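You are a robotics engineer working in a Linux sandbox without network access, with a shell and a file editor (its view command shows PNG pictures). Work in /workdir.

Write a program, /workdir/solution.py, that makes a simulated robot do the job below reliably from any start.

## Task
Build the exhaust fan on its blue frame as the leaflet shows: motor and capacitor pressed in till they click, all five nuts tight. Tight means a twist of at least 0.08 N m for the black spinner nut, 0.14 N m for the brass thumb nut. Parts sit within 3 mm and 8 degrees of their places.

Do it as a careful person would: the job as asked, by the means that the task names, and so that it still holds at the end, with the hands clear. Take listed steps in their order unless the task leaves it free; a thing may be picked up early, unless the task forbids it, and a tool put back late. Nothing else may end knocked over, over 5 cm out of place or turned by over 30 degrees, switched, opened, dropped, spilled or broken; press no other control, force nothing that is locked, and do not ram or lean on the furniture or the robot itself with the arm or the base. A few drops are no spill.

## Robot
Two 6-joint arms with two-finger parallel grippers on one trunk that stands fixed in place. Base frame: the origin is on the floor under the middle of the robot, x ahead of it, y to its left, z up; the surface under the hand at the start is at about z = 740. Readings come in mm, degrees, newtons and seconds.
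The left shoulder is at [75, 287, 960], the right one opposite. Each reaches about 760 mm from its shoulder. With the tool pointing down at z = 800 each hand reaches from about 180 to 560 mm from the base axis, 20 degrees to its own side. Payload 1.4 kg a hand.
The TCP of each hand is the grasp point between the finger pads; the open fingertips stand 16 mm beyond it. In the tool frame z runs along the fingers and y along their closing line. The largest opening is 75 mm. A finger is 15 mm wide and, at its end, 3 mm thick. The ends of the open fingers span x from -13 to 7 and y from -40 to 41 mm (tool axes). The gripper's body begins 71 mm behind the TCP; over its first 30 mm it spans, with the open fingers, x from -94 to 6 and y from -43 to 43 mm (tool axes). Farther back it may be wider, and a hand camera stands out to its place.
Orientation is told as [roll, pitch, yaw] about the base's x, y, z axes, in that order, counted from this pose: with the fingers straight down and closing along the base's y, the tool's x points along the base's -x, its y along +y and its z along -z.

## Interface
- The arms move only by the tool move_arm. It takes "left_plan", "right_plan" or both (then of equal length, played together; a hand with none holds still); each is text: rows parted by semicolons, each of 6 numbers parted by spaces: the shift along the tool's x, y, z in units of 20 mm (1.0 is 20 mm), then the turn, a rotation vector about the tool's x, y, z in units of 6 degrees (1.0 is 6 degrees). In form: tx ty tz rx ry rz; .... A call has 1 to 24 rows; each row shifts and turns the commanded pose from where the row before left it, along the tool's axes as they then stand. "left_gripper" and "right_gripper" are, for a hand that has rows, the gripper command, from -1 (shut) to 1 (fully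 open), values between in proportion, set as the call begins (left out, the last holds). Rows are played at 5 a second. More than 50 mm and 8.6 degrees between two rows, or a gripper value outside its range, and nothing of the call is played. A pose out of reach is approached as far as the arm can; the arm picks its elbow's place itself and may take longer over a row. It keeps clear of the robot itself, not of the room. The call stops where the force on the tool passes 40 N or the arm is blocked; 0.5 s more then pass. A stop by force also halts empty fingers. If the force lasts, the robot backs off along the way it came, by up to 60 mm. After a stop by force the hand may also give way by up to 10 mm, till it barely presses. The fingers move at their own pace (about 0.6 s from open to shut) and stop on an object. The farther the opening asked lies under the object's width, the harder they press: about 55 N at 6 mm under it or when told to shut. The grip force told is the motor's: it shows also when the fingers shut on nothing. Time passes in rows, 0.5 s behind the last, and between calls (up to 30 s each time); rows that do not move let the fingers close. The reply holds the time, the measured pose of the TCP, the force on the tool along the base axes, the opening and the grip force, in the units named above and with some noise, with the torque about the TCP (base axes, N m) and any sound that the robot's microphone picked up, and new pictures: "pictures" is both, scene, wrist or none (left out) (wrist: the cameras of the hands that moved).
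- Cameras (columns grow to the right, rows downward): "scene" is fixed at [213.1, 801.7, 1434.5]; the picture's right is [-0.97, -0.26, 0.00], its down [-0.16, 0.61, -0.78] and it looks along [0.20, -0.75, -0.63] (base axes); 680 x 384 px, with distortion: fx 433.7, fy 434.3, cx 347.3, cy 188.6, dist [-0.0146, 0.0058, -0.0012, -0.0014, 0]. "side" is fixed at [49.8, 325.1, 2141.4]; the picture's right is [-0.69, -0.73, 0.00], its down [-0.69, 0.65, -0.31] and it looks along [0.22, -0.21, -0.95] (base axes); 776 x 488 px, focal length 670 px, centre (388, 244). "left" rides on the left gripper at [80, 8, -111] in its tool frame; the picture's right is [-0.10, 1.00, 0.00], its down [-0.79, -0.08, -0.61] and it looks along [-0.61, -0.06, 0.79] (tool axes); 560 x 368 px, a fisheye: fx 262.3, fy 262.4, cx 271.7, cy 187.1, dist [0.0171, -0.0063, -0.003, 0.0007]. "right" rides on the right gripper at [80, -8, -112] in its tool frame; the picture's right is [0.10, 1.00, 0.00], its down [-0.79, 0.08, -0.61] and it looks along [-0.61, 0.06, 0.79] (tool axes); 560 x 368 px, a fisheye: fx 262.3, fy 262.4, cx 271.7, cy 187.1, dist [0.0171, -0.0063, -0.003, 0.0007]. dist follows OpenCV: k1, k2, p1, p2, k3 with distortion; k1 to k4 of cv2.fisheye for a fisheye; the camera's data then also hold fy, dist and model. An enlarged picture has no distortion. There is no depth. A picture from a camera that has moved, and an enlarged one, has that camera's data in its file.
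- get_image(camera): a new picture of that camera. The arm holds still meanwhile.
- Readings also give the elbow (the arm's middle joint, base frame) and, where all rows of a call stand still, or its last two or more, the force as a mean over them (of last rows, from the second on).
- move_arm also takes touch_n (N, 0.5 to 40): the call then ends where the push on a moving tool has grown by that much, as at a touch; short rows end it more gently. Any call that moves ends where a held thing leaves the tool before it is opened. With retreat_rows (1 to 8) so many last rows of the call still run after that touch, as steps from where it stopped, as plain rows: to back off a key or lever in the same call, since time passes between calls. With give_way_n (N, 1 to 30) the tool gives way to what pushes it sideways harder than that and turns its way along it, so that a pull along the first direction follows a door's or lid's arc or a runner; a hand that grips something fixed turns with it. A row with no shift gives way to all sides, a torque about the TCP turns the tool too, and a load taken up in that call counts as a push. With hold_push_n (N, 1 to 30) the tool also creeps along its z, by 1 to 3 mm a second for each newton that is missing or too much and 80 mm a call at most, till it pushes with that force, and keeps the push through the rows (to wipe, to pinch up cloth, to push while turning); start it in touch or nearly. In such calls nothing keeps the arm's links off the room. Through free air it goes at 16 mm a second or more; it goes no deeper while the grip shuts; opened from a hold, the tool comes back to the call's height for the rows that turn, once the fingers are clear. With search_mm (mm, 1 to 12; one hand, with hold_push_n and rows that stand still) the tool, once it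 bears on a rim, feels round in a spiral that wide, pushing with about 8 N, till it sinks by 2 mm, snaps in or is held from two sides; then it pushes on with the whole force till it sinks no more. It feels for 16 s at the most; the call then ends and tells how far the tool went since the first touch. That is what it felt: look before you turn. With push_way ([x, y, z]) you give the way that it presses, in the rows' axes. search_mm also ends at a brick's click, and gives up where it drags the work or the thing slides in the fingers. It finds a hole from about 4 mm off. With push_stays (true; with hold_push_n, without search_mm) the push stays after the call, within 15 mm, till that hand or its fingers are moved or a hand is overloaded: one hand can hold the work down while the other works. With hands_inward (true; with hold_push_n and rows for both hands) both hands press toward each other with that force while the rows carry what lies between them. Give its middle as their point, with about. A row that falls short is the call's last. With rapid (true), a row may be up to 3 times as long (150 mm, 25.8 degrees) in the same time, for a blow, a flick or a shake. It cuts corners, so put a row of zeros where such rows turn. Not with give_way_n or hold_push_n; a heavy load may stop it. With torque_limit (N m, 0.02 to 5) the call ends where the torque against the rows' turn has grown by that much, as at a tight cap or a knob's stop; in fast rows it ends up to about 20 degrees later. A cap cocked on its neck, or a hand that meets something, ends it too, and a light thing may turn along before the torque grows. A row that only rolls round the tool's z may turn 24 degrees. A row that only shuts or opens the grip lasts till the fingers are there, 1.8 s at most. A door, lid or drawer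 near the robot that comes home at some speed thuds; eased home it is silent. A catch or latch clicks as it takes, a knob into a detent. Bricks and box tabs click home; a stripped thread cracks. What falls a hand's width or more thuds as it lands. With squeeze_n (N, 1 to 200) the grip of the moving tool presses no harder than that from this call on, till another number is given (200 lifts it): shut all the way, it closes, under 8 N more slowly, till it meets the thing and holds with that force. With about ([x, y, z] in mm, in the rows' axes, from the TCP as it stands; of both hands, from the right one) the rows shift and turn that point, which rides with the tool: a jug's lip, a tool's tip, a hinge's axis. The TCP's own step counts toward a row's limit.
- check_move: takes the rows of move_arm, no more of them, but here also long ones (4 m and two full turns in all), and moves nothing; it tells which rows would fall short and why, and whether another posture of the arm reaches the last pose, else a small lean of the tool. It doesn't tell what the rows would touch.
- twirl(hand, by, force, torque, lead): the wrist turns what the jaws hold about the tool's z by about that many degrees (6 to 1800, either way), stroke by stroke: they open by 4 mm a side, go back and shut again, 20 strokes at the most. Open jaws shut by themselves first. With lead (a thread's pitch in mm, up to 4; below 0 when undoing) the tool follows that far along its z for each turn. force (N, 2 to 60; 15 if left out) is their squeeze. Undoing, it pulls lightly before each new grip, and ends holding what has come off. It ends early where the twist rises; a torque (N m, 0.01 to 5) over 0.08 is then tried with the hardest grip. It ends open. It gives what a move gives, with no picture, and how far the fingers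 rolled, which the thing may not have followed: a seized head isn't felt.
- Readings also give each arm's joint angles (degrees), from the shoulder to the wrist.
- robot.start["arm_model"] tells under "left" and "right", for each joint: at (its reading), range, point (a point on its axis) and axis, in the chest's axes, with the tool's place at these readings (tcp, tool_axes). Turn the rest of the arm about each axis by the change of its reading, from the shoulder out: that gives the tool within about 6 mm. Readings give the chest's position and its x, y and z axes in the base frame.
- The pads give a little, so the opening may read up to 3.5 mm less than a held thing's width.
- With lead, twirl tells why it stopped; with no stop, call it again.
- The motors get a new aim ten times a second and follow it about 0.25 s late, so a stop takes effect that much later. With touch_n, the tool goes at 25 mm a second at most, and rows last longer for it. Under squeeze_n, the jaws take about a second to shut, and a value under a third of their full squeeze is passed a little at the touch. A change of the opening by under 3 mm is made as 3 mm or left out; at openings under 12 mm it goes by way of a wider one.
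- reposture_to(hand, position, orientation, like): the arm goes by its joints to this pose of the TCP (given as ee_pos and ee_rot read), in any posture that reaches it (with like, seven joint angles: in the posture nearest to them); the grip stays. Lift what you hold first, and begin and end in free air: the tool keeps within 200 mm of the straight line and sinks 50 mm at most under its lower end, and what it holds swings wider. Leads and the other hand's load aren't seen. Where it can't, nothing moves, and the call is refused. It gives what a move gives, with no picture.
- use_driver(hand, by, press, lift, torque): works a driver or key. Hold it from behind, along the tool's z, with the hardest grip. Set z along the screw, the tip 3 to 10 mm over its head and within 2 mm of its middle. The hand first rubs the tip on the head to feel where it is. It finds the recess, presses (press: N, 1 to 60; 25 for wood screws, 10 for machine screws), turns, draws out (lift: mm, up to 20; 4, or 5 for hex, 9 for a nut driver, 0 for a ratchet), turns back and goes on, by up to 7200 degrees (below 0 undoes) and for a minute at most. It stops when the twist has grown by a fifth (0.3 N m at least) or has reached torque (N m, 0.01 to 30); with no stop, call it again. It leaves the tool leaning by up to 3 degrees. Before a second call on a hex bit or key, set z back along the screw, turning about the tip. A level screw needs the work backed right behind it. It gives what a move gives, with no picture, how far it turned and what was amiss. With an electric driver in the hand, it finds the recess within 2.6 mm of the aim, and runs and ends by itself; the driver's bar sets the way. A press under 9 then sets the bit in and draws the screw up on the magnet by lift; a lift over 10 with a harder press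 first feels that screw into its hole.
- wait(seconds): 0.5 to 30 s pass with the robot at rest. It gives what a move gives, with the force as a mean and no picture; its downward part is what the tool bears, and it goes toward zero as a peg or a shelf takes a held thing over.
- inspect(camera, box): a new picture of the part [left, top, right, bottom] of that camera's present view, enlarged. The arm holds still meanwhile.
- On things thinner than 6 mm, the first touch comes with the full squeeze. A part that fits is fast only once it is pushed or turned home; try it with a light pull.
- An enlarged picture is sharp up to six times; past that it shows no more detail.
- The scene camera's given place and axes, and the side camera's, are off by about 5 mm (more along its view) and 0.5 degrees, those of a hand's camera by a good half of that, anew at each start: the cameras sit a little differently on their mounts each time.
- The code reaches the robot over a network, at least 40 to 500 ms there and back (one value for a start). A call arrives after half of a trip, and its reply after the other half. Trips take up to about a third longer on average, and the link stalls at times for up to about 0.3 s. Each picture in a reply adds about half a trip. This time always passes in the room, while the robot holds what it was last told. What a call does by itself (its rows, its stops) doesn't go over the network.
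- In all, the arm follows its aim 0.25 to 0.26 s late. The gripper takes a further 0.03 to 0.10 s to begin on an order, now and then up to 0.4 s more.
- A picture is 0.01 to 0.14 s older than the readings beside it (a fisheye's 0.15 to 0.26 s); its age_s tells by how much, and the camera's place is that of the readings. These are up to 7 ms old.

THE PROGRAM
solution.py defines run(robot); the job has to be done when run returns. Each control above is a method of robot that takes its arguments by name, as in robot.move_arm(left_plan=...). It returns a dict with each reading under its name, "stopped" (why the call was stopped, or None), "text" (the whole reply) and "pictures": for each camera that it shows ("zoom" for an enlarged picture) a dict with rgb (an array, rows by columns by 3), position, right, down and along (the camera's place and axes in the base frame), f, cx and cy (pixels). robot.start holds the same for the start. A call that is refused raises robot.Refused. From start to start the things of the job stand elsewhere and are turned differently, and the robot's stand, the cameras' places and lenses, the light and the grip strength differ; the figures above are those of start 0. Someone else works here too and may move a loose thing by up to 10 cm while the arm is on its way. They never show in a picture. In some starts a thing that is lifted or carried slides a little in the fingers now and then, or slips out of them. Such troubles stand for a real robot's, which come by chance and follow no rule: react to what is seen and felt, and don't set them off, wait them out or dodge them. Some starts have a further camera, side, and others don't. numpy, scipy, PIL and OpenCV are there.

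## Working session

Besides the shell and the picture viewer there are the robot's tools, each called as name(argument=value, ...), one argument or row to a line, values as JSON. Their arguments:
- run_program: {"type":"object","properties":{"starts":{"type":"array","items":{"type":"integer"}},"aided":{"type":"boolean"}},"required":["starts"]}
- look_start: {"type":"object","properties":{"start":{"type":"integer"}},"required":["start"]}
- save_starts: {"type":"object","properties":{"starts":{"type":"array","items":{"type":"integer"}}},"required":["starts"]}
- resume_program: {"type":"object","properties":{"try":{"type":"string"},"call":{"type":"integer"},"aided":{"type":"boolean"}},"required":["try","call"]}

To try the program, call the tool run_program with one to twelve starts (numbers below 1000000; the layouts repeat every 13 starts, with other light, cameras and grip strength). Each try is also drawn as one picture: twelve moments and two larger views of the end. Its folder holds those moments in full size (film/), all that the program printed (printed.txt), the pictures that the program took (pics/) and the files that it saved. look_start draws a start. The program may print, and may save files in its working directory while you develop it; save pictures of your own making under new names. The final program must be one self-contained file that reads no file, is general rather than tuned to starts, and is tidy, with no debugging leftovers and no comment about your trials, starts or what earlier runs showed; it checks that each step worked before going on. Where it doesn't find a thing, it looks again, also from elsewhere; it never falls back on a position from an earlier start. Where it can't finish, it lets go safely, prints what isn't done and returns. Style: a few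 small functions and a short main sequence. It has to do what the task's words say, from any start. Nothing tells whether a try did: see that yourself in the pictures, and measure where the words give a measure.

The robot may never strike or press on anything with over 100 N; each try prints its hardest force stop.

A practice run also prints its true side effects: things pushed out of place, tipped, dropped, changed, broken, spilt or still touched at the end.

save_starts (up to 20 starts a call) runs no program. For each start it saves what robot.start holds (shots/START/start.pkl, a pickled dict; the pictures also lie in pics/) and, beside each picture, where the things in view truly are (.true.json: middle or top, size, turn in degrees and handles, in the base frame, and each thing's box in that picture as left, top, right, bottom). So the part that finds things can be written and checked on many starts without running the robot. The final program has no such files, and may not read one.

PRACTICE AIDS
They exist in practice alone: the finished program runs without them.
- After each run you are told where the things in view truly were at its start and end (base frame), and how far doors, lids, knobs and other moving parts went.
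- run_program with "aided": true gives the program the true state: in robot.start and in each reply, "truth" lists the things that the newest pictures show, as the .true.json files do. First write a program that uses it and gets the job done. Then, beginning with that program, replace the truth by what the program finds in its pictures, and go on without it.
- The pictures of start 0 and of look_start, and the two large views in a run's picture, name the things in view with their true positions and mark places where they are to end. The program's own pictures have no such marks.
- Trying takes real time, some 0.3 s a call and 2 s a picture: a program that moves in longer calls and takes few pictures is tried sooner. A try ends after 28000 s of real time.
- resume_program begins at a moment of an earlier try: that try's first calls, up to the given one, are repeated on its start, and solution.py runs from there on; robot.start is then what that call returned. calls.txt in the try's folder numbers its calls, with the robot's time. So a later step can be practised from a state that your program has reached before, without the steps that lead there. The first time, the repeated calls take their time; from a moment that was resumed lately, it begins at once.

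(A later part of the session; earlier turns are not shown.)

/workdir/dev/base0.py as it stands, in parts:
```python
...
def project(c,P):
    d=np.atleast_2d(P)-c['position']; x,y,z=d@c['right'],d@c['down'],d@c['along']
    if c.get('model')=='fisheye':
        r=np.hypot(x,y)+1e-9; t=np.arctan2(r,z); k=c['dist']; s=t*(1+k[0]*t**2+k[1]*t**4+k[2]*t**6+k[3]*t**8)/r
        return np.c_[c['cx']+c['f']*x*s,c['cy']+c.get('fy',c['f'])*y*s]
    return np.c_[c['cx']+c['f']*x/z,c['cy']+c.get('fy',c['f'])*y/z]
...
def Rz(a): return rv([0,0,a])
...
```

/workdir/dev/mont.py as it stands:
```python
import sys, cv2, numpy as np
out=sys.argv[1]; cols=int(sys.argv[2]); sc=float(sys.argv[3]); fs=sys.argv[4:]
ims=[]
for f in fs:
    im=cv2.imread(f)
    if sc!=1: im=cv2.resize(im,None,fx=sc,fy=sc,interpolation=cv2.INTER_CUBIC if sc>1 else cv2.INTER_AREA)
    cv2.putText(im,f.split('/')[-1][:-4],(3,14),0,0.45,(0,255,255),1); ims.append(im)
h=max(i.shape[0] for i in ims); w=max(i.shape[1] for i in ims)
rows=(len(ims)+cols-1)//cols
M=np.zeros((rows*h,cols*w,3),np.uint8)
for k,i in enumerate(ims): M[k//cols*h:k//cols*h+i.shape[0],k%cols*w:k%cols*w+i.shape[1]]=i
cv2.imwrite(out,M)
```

```bash
cd /workdir; ls; echo; cat dev/base0.py
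```

```text
dev
pics
runs
shots
solution.py
src
start0
v

import pickle, numpy as np
from scipy.spatial.transform import Rotation as Rot
R0 = np.diag([-1.,1,-1])
def rv(v): return Rot.from_rotvec(np.radians(v)).as_matrix()
def vr(R): return np.degrees(Rot.from_matrix(R).as_rotvec())
def T_(p,R):
    T=np.eye(4); T[:3,:3]=R; T[:3,3]=p; return T
def rpy(r): return Rot.from_euler('xyz',r,degrees=True).as_matrix()@R0
def meas(r,h): return T_(r[h+'_ee_pos'],rpy(r[h+'_ee_rot']))
def tool(p,yaw=0,pitch=0,roll=0): return T_(p,rpy([roll,pitch,yaw]))
LOG=[]
class Bot:
    def __init__(s,robot):
        s.r=robot; s.last=robot.start; s.cmd={h:meas(robot.start,h) for h in('left','right')}
    def call(s,name,**k):
        r=getattr(s.r,name)(**k); 
        if 'left_ee_pos' in r: s.last=r
        LOG.append((name,k,{h:s.cmd[h].copy() for h in s.cmd},r)); return r
    def rows(s,h,T,step=30,turn=8,n=None):
        A=s.cmd[h]; d=T[:3,3]-A[:3,3]; w=vr(A[:3,:3].T@T[:3,:3])
        n=n or int(max(1,np.ceil(np.linalg.norm(d)/step),np.ceil(np.linalg.norm(w)/turn)))
        out=[]
        for i in range(n):
            R=A[:3,:3]@rv(w*i/n)
            out.append(np.r_[R.T@d/n/20,w/n/6])
        return out
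    def go(s,h,T,grip=None,step=30,turn=8,still=0,n=None,**k):
        rows=s.rows(h,T,step,turn,n)+[np.zeros(6)]*still
        s.cmd[h]=T.copy()
        while rows:
            kk=dict(k); kk[h+'_plan']=';'.join(' '.join('%.5f'%x for x in r) for r in rows[:24]); rows=rows[24:]
            if grip is not None: kk[h+'_gripper']=grip
            r=s.call('move_arm',**kk)
            if r['stopped']: print('STOPPED',r['stopped']); break
        M=meas(r,h)
        print(h,'t',r['clock'],'cmd',T[:3,3].round(1),'err',(M[:3,3]-T[:3,3]).round(1),vr(M[:3,:3]@T[:3,:3].T).round(1),'q',r[h+'_joint angles'],'F',r[h+'_ft_force'],'w',r[h+'_width'])
        return r
def dump(): pickle.dump(LOG,open('log.pkl','wb'))
def project(c,P):
    d=np.atleast_2d(P)-c['position']; x,y,z=d@c['right'],d@c['down'],d@c['along']
    if c.get('model')=='fisheye':
        r=np.hypot(x,y)+1e-9; t=np.arctan2(r,z); k=c['dist']; s=t*(1+k[0]*t**2+k[1]*t**4+k[2]*t**6+k[3]*t**8)/r
        return np.c_[c['cx']+c['f']*x*s,c['cy']+c.get('fy',c['f'])*y*s]
    return np.c_[c['cx']+c['f']*x/z,c['cy']+c.get('fy',c['f'])*y/z]
def zoom_at(b,cam,c,P,mm):
    u,v=project(c,np.array(P,float))[0]; h=c['f']*mm/np.linalg.norm(np.array(P)-c['position'])/2
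    H,W=c['rgb'].shape[:2]
    box=[max(0,u-h),max(0,v-h),min(W,u+h),min(H,v+h)]
    try:
        r=b.call('inspect',camera=cam,box=[int(x) for x in box]); return r['pictures']['zoom']
    except b.r.Refused as e: print('refused',e)
def Rx(a): return rv([a,0,0])
def Ry(a): return rv([0,a,0])
def Rz(a): return rv([0,0,a])
BASE={'left':np.array([60.,300,960]),'right':np.array([60.,-300,960])}
def fk(h,q,full=False):
    a,b,c,d,e,f=q
    A=Rz(a); S=BASE[h]+A@[20,0,0]; E=S+A@Ry(b)@[0,0,264]; P=E+A@Ry(b+c-90)@[245,0,60]
    B=A@Ry(b+c+d-180); W=P+B@[0,0,-74.03]; R=B@Rx(e)@R0@Rz(f)
    T=T_(W+R@[44,0,166.3],R)
    return (T,[S,S,E,P,W,W],[np.array([0,0,1.]),A[:,1],A[:,1],A[:,1],B[:,0],R[:,2]]) if full else T
def ik(h,T):
    R=T[:3,:3]; W=T[:3,3]-R@[44,0,166.3]-BASE[h]
    a=np.degrees(np.arctan2(W[1],W[0])); A=Rz(a); z=A.T@R[:,2]
    e=np.degrees(np.arcsin(np.clip(z[1],-1,1))); s=np.degrees(np.arctan2(-z[0],-z[2]))
    F=(A@Ry(s)@Rx(e)@R0).T@R; f=np.degrees(np.arctan2(F[1,0],F[0,0]))
    P=A.T@W-Ry(s)@[0,0,-74.03]-[20,0,0]; L=np.hypot(245,60); D=np.hypot(P[0],P[2])
    k=(D*D-264**2-L*L)/(2*264*L)
    if abs(k)>1: return None
    g=np.arccos(k); b=np.degrees(np.arctan2(P[0],P[2])-np.arctan2(L*np.sin(g),264+L*np.cos(g)))
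    c=np.degrees(g+np.arctan2(60,245))
    return np.array([a,b,c,s+180-b-c,e,f])
LO=np.array([-140,-88,20,-88,-88,-118]); HI=np.array([140,118,175,88,88,118])
def ok(h,T,m=3):
    q=ik(h,T); return q is not None and (q>LO+m).all() and (q<HI-m).all()
def joints(r,h):
    q=np.array(r[h+'_joint angles'])[[0,1,3,4,5,6]]-[0,0,0,0,90,0]
    return q*([-1,1,1,1,1,-1] if h=='left' else [1,1,1,1,-1,1])
def cam_at(robot,h,T):
    c=dict(robot.start['pictures'][h]); G=T@np.linalg.inv(meas(robot.start,h))
    c['position']=G[:3,:3]@c['position']+G[:3,3]
    for k in('right','down','along'): c[k]=G[:3,:3]@c[k]
    return c
def go_j(b,h,T,**k):
    q0=ik(h,b.cmd[h]); q1=ik(h,T); n=int(max(1,np.abs(q1-q0).max()//4,np.linalg.norm(T[:3,3]-b.cmd[h][:3,3])//25))+1
    while True:
        Ts=[fk(h,q0+(q1-q0)*i/n) for i in range(n+1)]
        rows=[]
        for A,B in zip(Ts,Ts[1:]):
            D=np.linalg.inv(A)@B; rows.append(np.r_[D[:3,3]/20,vr(D[:3,:3])/6])
        rows=np.array(rows)
        if np.linalg.norm(rows[:,:3],axis=1).max()<2.3 and np.linalg.norm(rows[:,3:],axis=1).max()<1.4: break
        n+=1
    rows=list(rows)+[np.zeros(6)]*k.pop('still',0); b.cmd[h]=T.copy()
    while rows:
        r=b.call('move_arm',**{h+'_plan':';'.join(' '.join('%.5f'%x for x in r) for r in rows[:24])},**k); rows=rows[24:]
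        if r['stopped']: print('STOPPED',r['stopped'])
    return r
```

```bash
cd /workdir; cat dev/trk0.py; ls runs runs/005_start0 runs/005_start0/pics | head -100
```

```text
import pickle, numpy as np, cv2
from base0 import *
def camT(c):
    R=np.array([c['right'],c['down'],c['along']]).T; U,_,V=np.linalg.svd(R); return T_(c['position'],U@V)
def ap(T,P): return P@T[:3,:3].T+T[:3,3]
def proj(c,P): return np.c_[c['cx']+c['f']*P[:,0]/P[:,2],c['cy']+c['f']*P[:,1]/P[:,2]]
def arc(r,z,c=(0,0),a0=0,a1=360,n=40):
    a=np.radians(a0+(a1-a0)*(np.arange(n)+.5)/n); return np.c_[c[0]+r*np.cos(a),c[1]+r*np.sin(a),a*0+z,-np.sin(a),np.cos(a),a*0]
def line(a,b,n=10):
    a=np.array(a,float);b=np.array(b,float); s=(np.arange(n)[:,None]+.5)/n; return np.c_[a+(b-a)*s,np.tile((b-a)/np.linalg.norm(b-a),(n,1))]
def turned(E,a): return np.c_[E[:,:3]@Rz(a).T,E[:,3:]@Rz(a).T]
def limbs(x,y,r,z0,z1,eye,n=6):
    d=eye[:2]-[x,y]; a=np.arctan2(d[1],d[0]); g=np.arccos(min(1,r/np.hypot(*d))); out=[]
    for s in(-1,1):
        p=[x+r*np.cos(a+s*g),y+r*np.sin(a+s*g)]; out.append(line(p+[z0],p+[z1],n))
    return np.vstack(out)
def hidden(P,eye,solids,plate=None):
    d=eye-P; d/=np.linalg.norm(d,axis=1)[:,None]; H=np.zeros(len(P),bool); dz=np.where(abs(d[:,2])<1e-6,1e-6,d[:,2])
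    for x,y,ri,ro,z0,z1 in solids:
        ta=(z0+.1-P[:,2])/dz; tb=(z1-.1-P[:,2])/dz; t0=np.maximum(np.minimum(ta,tb),.6); t1=np.maximum(ta,tb)
        o=P[:,:2]-[x,y]; tm=np.clip(-(o*d[:,:2]).sum(1)/((d[:,:2]**2).sum(1)+1e-9),t0,np.maximum(t0,t1))
        r=lambda t:np.linalg.norm(o+d[:,:2]*t[:,None],axis=1)
        H|=(t1>t0)&(r(tm)<ro-.15)&(np.maximum(r(t0),r(t1))>ri+.15*(ri>0))
    if plate is not None:
        f,z0,z1=plate
        for z in(z0+.35*(z1-z0),z1-.1):
            t=(z-P[:,2])/dz; H|=(t>.3)&f(P[:,:2]+d[:,:2]*t[:,None])
    return H
YCC=np.array([[.3,.55,.15],[1.2,-1.2,0],[.6,.6,-1.2]],np.float32)
def prep(rgb,s=1.0): return cv2.GaussianBlur(rgb.astype(np.float32)@YCC.T,(0,0),s)
def responses(img,uv,n,reach):
    k=np.arange(-reach-1,reach+2,dtype=np.float32); t=n[:,::-1]*[1,-1]; S=0
    for o in(-1.5,0,1.5):
        p=(uv+o*t)[:,None]+k[None,:,None]*n[:,None]
        S=S+cv2.remap(img,p[...,0].astype(np.float32),p[...,1].astype(np.float32),cv2.INTER_LINEAR,borderMode=cv2.BORDER_REPLICATE)/3
    g=np.linalg.norm(S[:,2:]-S[:,:-2],axis=2)
    return g,S[:,1:-1,0]
def match(img,uv,n,reach,sig):
    g,Y=responses(img,uv,n,reach); k=np.arange(-reach,reach+1)
    pk=(g[:,1:-1]>=g[:,:-2])&(g[:,1:-1]>g[:,2:]); s=np.minimum(g/(Y+25),.25)[:,1:-1]*pk*np.exp(-.5*(k[1:-1]/sig)**2)
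    j=s.argmax(1)+1; i=np.arange(len(j)); a,b,c=g[i,j-1],g[i,j],g[i,j+1]
    off=k[j]+np.clip(.5*(a-c)/(a-2*b+c-1e-6),-.5,.5); st=(g/(Y+25))[i,j]*pk[i,j-1]
    return off,np.clip((st-.03)/.1,0,1)
def setup(c,X,model,p,mask=None):
    eye=np.linalg.inv(X)[:3,3]; E,sol,plate=model(p,eye); P=ap(X,E[:,:3]); uv=proj(c,P); t=proj(c,P+.1*E[:,3:]@X[:3,:3].T)-uv
    t/=np.linalg.norm(t,axis=1)[:,None]; n=t[:,::-1]*[1,-1]; H,W=c['rgb'].shape[:2]
    v=~hidden(E[:,:3],eye,sol,plate)&(uv>4).all(1)&(uv<[W-5,H-5]).all(1)
    if mask is not None: v[v]&=~mask[uv[v,1].astype(int),uv[v,0].astype(int)]
    return E,P,uv,n,v
def jac(c,P,n,o):
    g=c['f']/P[:,2:]*np.c_[n,-(n*P[:,:2]).sum(1)/P[:,2]]; return np.c_[g,np.cross(P-o,g)*np.pi/180]
def bump(X,d):
    Y=X.copy(); Y[:3,:3]=rv(d[3:])@X[:3,:3]; Y[:3,3]+=d[:3]; return Y
def track(c,img,X,model,p,mask=None,sched=(14,10,7,5,3,2,2,2),prior=np.ones(6)*1e-3):
    for sig in sched:
        E,P,uv,n,v=setup(c,X,model,p,mask); off,w=match(img,uv[v],n[v],int(2*sig)+2,sig); J=jac(c,P[v],n[v],X[:3,3]); d=np.zeros(6)
        for s in(sig,sig/2,sig/4,sig/4):
            r=off-J@d; W=w/(1+(r/s)**2)**2; d=np.linalg.solve(J.T@(J*W[:,None])+np.diag(prior),J.T@(W*off))
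        X=bump(X,d)
    r=off-J@d
    return X,(w*(abs(r)<1)).mean(),np.sqrt((W*r*r).sum()/W.sum())
def shift_search(c,img,X,model,p,mask,reach=50,step=3):
    E,P,uv,n,v=setup(c,X,model,p,mask); uv=uv[v][::2]; n=n[v][::2]; b=cv2.GaussianBlur(img,(0,0),step*.7)
    gx=cv2.Sobel(b,-1,1,0)/8/(b[...,:1]+25); gy=cv2.Sobel(b,-1,0,1)/8/(b[...,:1]+25)
    s=np.arange(-reach,reach+1,step); D=np.stack(np.meshgrid(s,s),-1).reshape(-1,2); q=(uv[None]+D[:,None]).astype(np.float32)
    a=cv2.remap(gx,q[...,0],q[...,1],0); bb=cv2.remap(gy,q[...,0],q[...,1],0)
    sc=np.minimum(np.linalg.norm(a*n[None,:,:1]+bb*n[None,:,1:],axis=2),.04)-.7*np.minimum(np.linalg.norm(a*n[None,:,1:]-bb*n[None,:,:1],axis=2),.04)
    d=D[sc.sum(1).argmax()]; Y=X.copy(); Y[:2,3]+=d*X[2,3]/c['f']; return Y
def draw(c,X,model,p,mask=None,sc=1):
    im=cv2.resize(c['rgb'][...,::-1],None,fx=sc,fy=sc,interpolation=cv2.INTER_CUBIC).copy(); E,P,uv,n,v=setup(c,X,model,p,mask)
    for u in uv[v]: cv2.circle(im,tuple((((u+.5)*sc-.5)*16).astype(int)),12,(0,255,0),-1,cv2.LINE_AA,4)
    return im
def dark(c):
    r=cv2.GaussianBlur(c['rgb'].astype(np.float32),(0,0),2); m=((r.max(2)-r.min(2))<.2*r.max(2)+2)&(r.max(2)<80)
    m=cv2.morphologyEx(m.astype(np.uint8),cv2.MORPH_OPEN,np.ones((11,11))); return cv2.dilate(m,np.ones((13,13)))>0
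def refine_params(views,model,p,keys,iters=4,prior=np.ones(6)*1e-3):
    for it in range(iters):
        A=np.eye(len(keys))*1e-2; B=np.zeros(len(keys)); qs=[]
        for V in views:
            c,img,mask=V['c'],V['img'],V['mask']; sig=3 if it<2 else 2
            V['X'],q,rms=track(c,img,V['X'],model,p,mask,(3,2,2),prior); X=V['X']; qs.append((q,rms))
            E,P,uv,n,v=setup(c,X,model,p,mask); off,w=match(img,uv[v],n[v],8,sig*1.5); J=jac(c,P[v],n[v],X[:3,3]); eye=np.linalg.inv(X)[:3,3]
            K=np.array([((proj(c,ap(X,model({**p,k:p[k]+.01},eye)[0][:,:3]))-uv)*n).sum(1)[v]/.01 for k in keys]).T
            W=w/(1+(off/sig)**2)**2; H=np.linalg.inv(J.T@(J*W[:,None])+np.diag(prior)); JK=J.T@(K*W[:,None])
            A+=K.T@(K*W[:,None])-JK.T@H@JK; B+=K.T@(W*off)-JK.T@H@(J.T@(W*off))
        d=np.linalg.solve(A,B)
        for k,x in zip(keys,d): p[k]=round(float(p[k]+x),2)
        print(np.mean(qs,0).round(2),p)
    return p
FP=dict(t=5,Rw=66,sw=7,sw2=12.5,ro=29.6,ri=25.3,h=20.7,cx=52,cro=13.5,cri=10.5,ch=19,s=66,sr=3,tr=2.5,top=101,half=80)
def frame(p,eye):
    E=[]
    for z in(p['t'],):
        for k in range(4):
            w0=p['sw2'] if k==0 else p['sw']; w1=p['sw2'] if k==3 else p['sw']
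            E.append(turned(np.vstack([line([p['half'],-70,z],[p['half'],70,z],24),arc(p['Rw'],z,a0=18,a1=72,n=12),line([34,w0,z],[55,w0,z],5),line([w1,34,z],[w1,55,z],5)]),90*k))
    E+=[arc(p['ro'],p['h'],a0=-65,a1=245),arc(p['ri'],p['h'],a0=-65,a1=245),arc(p['cro'],p['ch'],(p['cx'],0),n=20),arc(p['cri'],p['ch'],(p['cx'],0),n=20)]
    sol=[(0,0,p['ri'],p['ro'],0,p['h']),(p['cx'],0,p['cri'],p['cro'],0,p['ch'])]
    for sx in(-1,1):
        for sy in(-1,1):
            x,y=sx*p['s'],sy*p['s']; E+=[limbs(x,y,p['sr'],89,99,eye),limbs(x,y,3,6,20,eye,4),arc(p['tr'],p['top'],(x,y),n=8)]; sol.append((x,y,0,2.6,0,p['top']))
    f=lambda q:(abs(q).max(1)<80)&((np.hypot(*q.T)>p['Rw'])|(abs(q).min(1)<p['sw'])|((q[:,0]>0)&(abs(q[:,1])<p['sw2'])))
    return np.vstack(E),sol,(f,0,p['t'])
def load_views(run):
    L=pickle.load(open(f'runs/{run}/log.pkl','rb')); out=[]
    for i,(n,k,cmd,r) in enumerate(L):
        if n=='move_arm': last=r
        if n=='inspect':
            c=r['pictures']['zoom']; out.append(dict(c=c,h=k['camera'],r=last,cmd=cmd,truth=r.get('truth'),img=prep(c['rgb']),mask=dark(c)))
    return out
runs:
002_start0
003_start0
004_start0
005_start0
006_start0
006_start1
006_start10
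007_start0
008_start0

runs/005_start0:
calls.txt
film
film.png
log.pkl
pics
printed.txt
solution.py

runs/005_start0/pics:
000_left.json
000_left.png
000_right.json
000_right.png
000_scene.json
000_scene.png
000_side.json
000_side.png
003_right.json
003_right.png
004_zoom.json
004_zoom.png
005_zoom.json
005_zoom.png
006_zoom.json
006_zoom.png
009_right.json
009_right.png
010_zoom.json
010_zoom.png
011_zoom.json
011_zoom.png
015_right.json
015_right.png
016_zoom.json
016_zoom.png
019_right.json
019_right.png
020_zoom.json
020_zoom.png
021_zoom.json
021_zoom.png
022_zoom.json
022_zoom.png
025_right.json
025_right.png
026_zoom.json
026_zoom.png
027_zoom.json
027_zoom.png
030_left.json
030_left.png
031_zoom.json
031_zoom.png
032_zoom.json
032_zoom.png
035_left.json
035_left.png
036_zoom.json
036_zoom.png
037_zoom.json
037_zoom.png
039_left.json
039_left.png
040_zoom.json
040_zoom.png
041_zoom.json
041_zoom.png
044_left.json
044_left.png
045_zoom.json
045_zoom.png
046_zoom.json
046_zoom.png
050_right.json
050_right.png
051_zoom.json
051_zoom.png
052_scene.json
052_scene.png
053_zoom.json
053_zoom.png
```

View /workdir/start0/pics/000_scene.png

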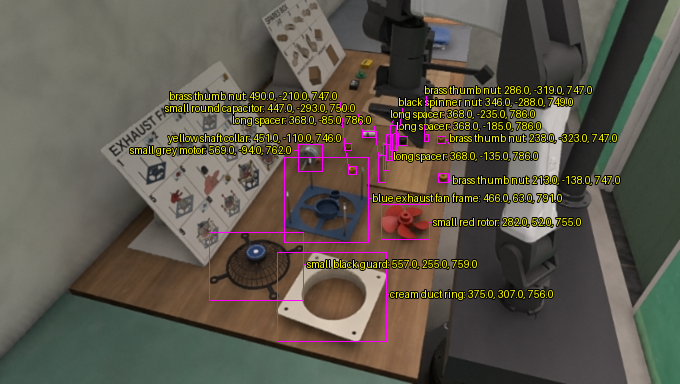

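```bash
cd /workdir; python3 dev/mont.py v/m.png 5 0.55 runs/005_start0/pics/0*_zoom.png; python3 -c "
from PIL import Image; print(Image.open('v/m.png').size)"
```

```text
(1870, 1540)
```

View /workdir/v/m.png

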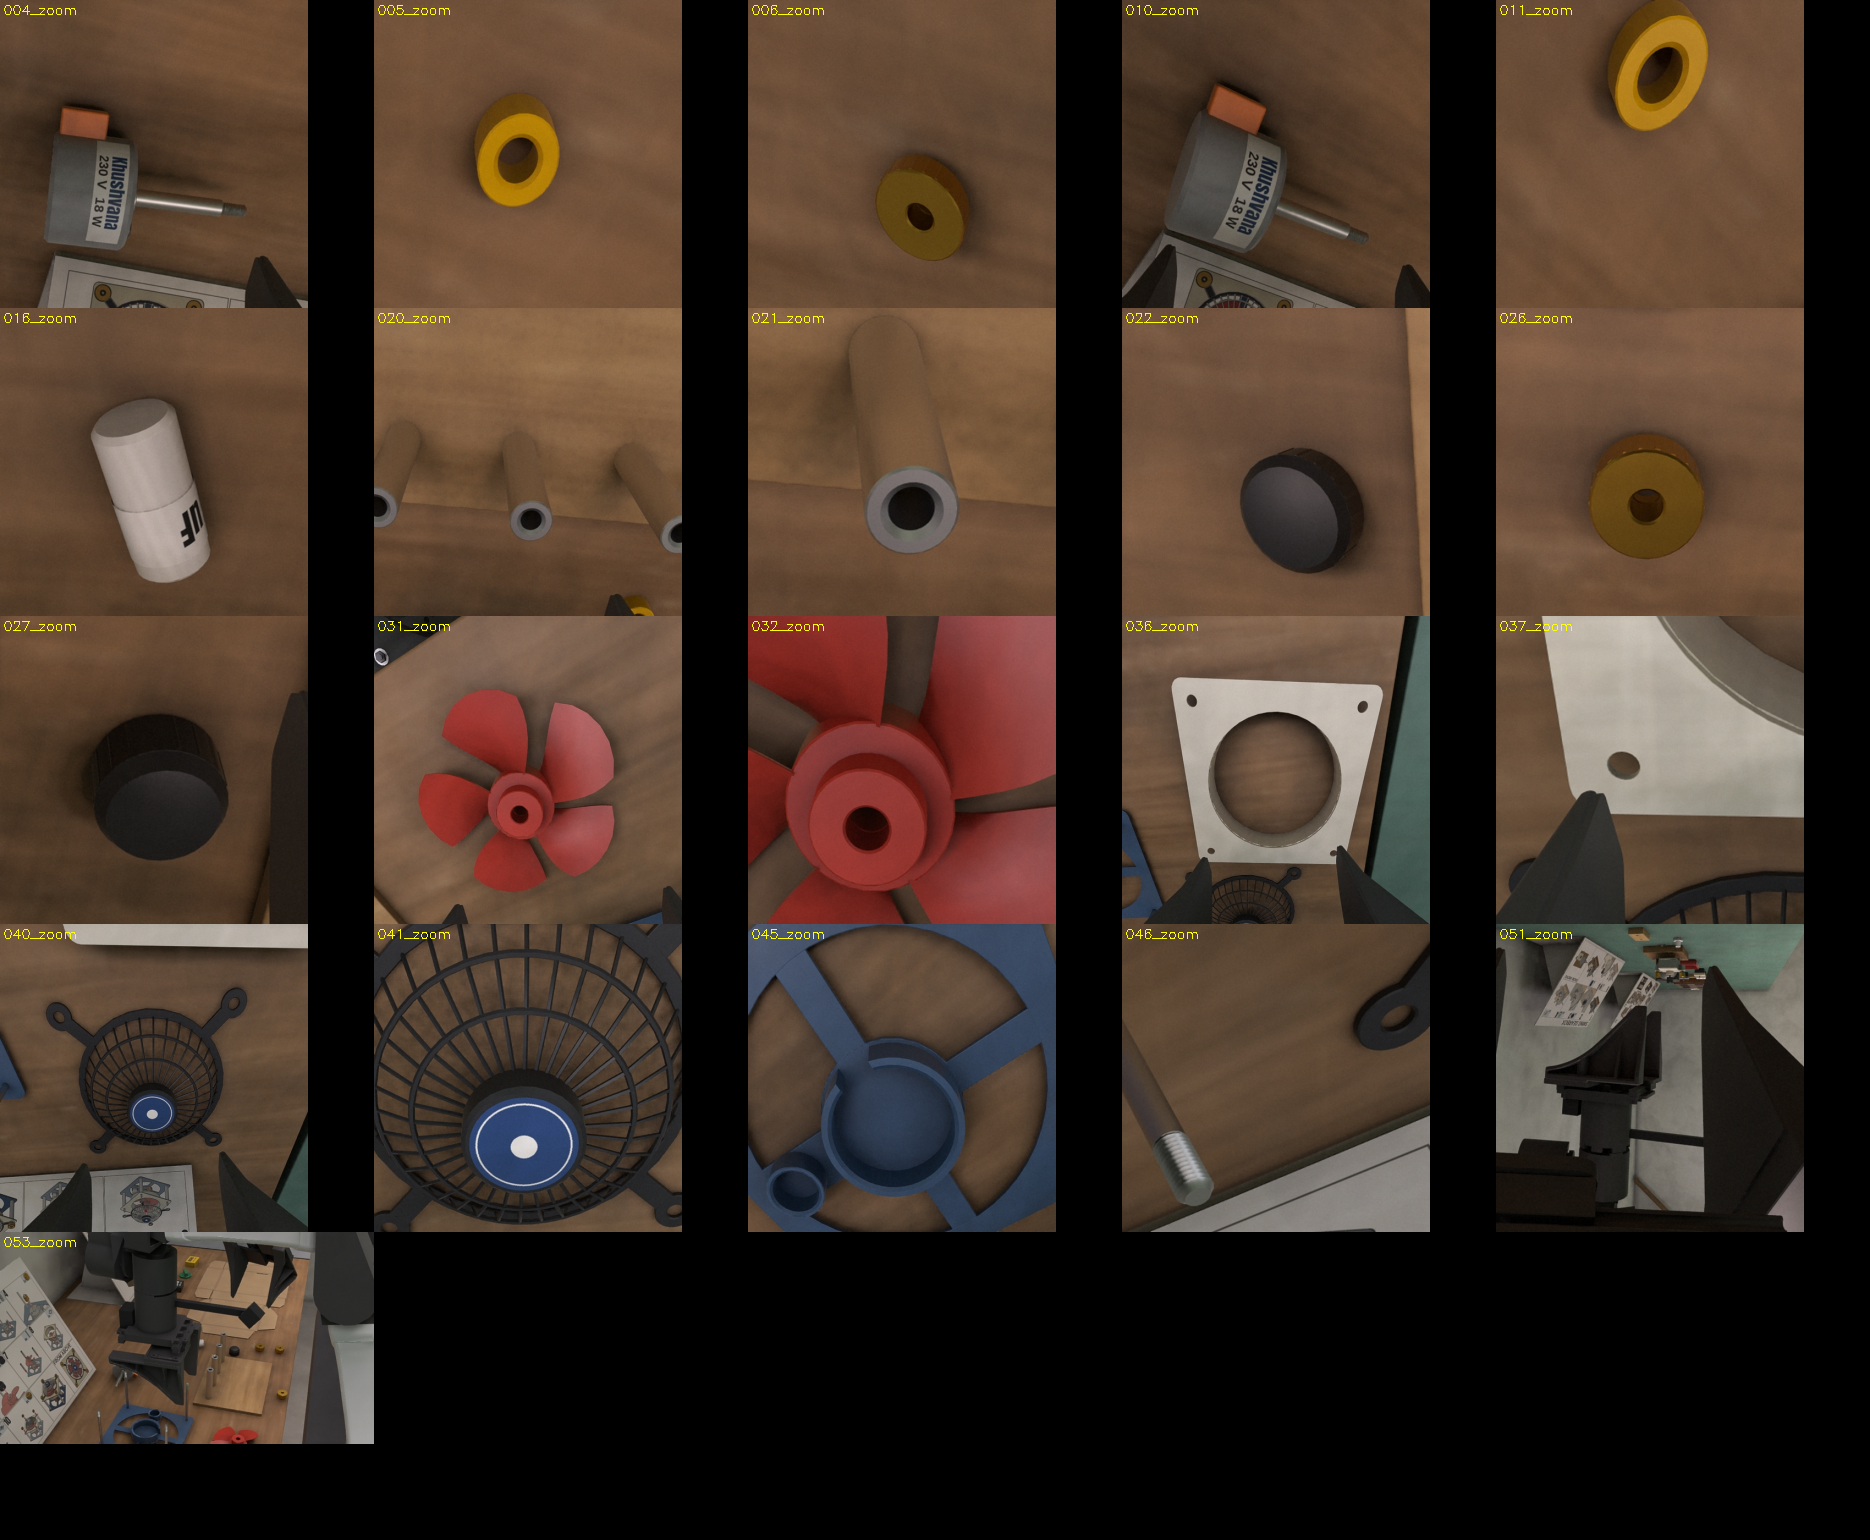

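```bash
cd /workdir; python3 - <<'E'
import json,glob
for f in sorted(glob.glob('shots/0/pics/*.true.json'))[:3]:
    d=json.load(open(f)); print(f, type(d)); 
    s=json.dumps(d); print(s[:900])
E
python3 -c "import matplotlib; print(matplotlib.__version__)"
```

```text
shots/0/pics/000_left.true.json <class 'dict'>
{"time_s": 0.0, "things": [{"name": "blue exhaust fan frame", "centre": [466.0, 63.0, 791.0], "size": [160.0, 160.0, 101.0], "yaw": -93.0, "tilt": 0, "foot_top_z": [740.0, 841.0], "box": [213, 140, 310, 248]}, {"name": "yellow shaft collar", "centre": [451.0, -110.0, 746.0], "size": [17.0, 17.0, 12.0], "yaw": -125.0, "tilt": 0, "foot_top_z": [740.0, 752.0], "box": [168, 180, 178, 191]}, {"name": "small red rotor", "centre": [282.0, 52.0, 755.0], "size": [109.0, 109.0, 30.0], "yaw": -121.0, "tilt": 0, "foot_top_z": [740.0, 770.0], "box": [203, 47, 281, 118]}, {"name": "cream duct ring", "centre": [375.0, 307.0, 756.0], "size": [160.0, 160.0, 33.0], "yaw": -96.0, "tilt": 0, "foot_top_z": [740.0, 773.0], "box": [349, 80, 458, 175]}, {"name": "small black guard", "centre": [557.0, 255.0, 759.0], "size": [150.0, 150.0, 39.0], "yaw": 178.0, "tilt": 0, "foot_top_z": [740.0, 779.0], "box": [322,
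shots/0/pics/000_right.true.json <class 'dict'>
{"time_s": 0.0, "things": [{"name": "blue exhaust fan frame", "centre": [466.0, 63.0, 791.0], "size": [160.0, 160.0, 101.0], "yaw": -93.0, "tilt": 0, "foot_top_z": [740.0, 841.0], "box": [342, 135, 444, 247]}, {"name": "yellow shaft collar", "centre": [451.0, -110.0, 746.0], "size": [17.0, 17.0, 12.0], "yaw": -125.0, "tilt": 0, "foot_top_z": [740.0, 752.0], "box": [287, 159, 299, 172]}, {"name": "small red rotor", "centre": [282.0, 52.0, 755.0], "size": [109.0, 109.0, 30.0], "yaw": -121.0, "tilt": 0, "foot_top_z": [740.0, 770.0], "box": [372, 47, 441, 122]}, {"name": "cream duct ring", "centre": [375.0, 307.0, 756.0], "size": [160.0, 160.0, 33.0], "yaw": -96.0, "tilt": 0, "foot_top_z": [740.0, 773.0], "box": [448, 110, 528, 197]}, {"name": "small black guard", "centre": [557.0, 255.0, 759.0], "size": [150.0, 150.0, 39.0], "yaw": 178.0, "tilt": 0, "foot_top_z": [740.0, 779.0], "box": [399
shots/0/pics/000_scene.true.json <class 'dict'>
{"time_s": 0.0, "things": [{"name": "blue exhaust fan frame", "centre": [466.0, 63.0, 791.0], "size": [160.0, 160.0, 101.0], "yaw": -93.0, "tilt": 0, "foot_top_z": [740.0, 841.0], "box": [284, 157, 368, 242]}, {"name": "yellow shaft collar", "centre": [451.0, -110.0, 746.0], "size": [17.0, 17.0, 12.0], "yaw": -125.0, "tilt": 0, "foot_top_z": [740.0, 752.0], "box": [348, 166, 356, 174]}, {"name": "small red rotor", "centre": [282.0, 52.0, 755.0], "size": [109.0, 109.0, 30.0], "yaw": -121.0, "tilt": 0, "foot_top_z": [740.0, 770.0], "box": [381, 204, 429, 239]}, {"name": "cream duct ring", "centre": [375.0, 307.0, 756.0], "size": [160.0, 160.0, 33.0], "yaw": -96.0, "tilt": 0, "foot_top_z": [740.0, 773.0], "box": [277, 252, 386, 341]}, {"name": "small black guard", "centre": [557.0, 255.0, 759.0],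 "size": [150.0, 150.0, 39.0], "yaw": 178.0, "tilt": 0, "foot_top_z": [740.0, 779.0], "box": [20Traceback (most recent call last):
  File "<string>", line 1, in <module>
    import matplotlib; print(matplotlib.__version__)
    ^^^^^^^^^^^^^^^^^
ModuleNotFoundError: No module named 'matplotlib'
```

```bash
cd /workdir; cat > dev/layouts.py <<'E'
import json,glob,pickle,sys,numpy as np,cv2
sys.path.insert(0,'dev')
from base0 import *
def truth(s):
    T={}
    for f in glob.glob(f'shots/{s}/pics/*.true.json'):
        for t in json.load(open(f))['things']: T[(t['name'],tuple(t['centre']))]=t
    return list(T.values())
def pr(c,P):
    d=P-c['position']; x,y,z=d@c['right'],d@c['down'],d@c['along']
    if c.get('model')=='fisheye' or 'dist' not in c: return project(c,P)
    x=x/z;y=y/z; k=c['dist']; r2=x*x+y*y; s=1+k[0]*r2+k[1]*r2*r2
    return np.c_[c['cx']+c['f']*(x*s+2*k[2]*x*y+k[3]*(r2+2*x*x)),c['cy']+c.get('fy',c['f'])*(y*s+k[2]*(r2+2*y*y)+2*k[3]*x*y)]
if __name__=='__main__':
    S=2.; tiles=[]
    for s in range(13):
        st=pickle.load(open(f'shots/{s}/start.pkl','rb'))
        X,Y=np.meshgrid(np.arange(850,130,-S),np.arange(520,-480,-S),indexing='ij'); P=np.c_[X.ravel(),Y.ravel(),X.ravel()*0+740]
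        c=st['pictures'].get('side',st['pictures']['scene']) if len(sys.argv)<2 else st['pictures'][sys.argv[1]]
        uv=pr(c,P).astype(np.float32).reshape(*X.shape,2); im=cv2.remap(c['rgb'],uv[...,0],uv[...,1],1)[...,::-1].copy()
        px=lambda p:(int((520-p[1])/S),int((850-p[0])/S))
        for t in truth(s):
            n=t['name']; p=np.array(t['centre']); a=t['size']
            col=(0,255,255) if 'nut' in n and 'brass' in n else (0,255,0)
            if max(a[:2])>120 or 'motor' in n or 'capac' in n:
                R=Rz(t['yaw'])[:2,:2]; h=np.array(a[:2])/2
                if 'motor' in n or 'capac' in n: cv2.putText(im,n.split()[-1][0].upper(),px(p),0,.5,(255,0,255),2); continue
                cv2.polylines(im,[np.array([px(p[:2]+R@(h*k)) for k in([1,1],[1,-1],[-1,-1],[-1,1])])],True,col)
            else: cv2.circle(im,px(p),int(a[0]/2/S),col)
        for y in(300,-300): cv2.circle(im,px((60,y)),int(460/S),(255,255,255))
        cv2.putText(im,str(s),(5,20),0,.7,(0,255,255),2); tiles.append(im)
    tiles+=[tiles[0]*0]*3
    cv2.imwrite('v/m.png',np.vstack([np.hstack(tiles[i:i+4]) for i in range(0,16,4)]))
E
python3 dev/layouts.py
```

```text
(no output)
```

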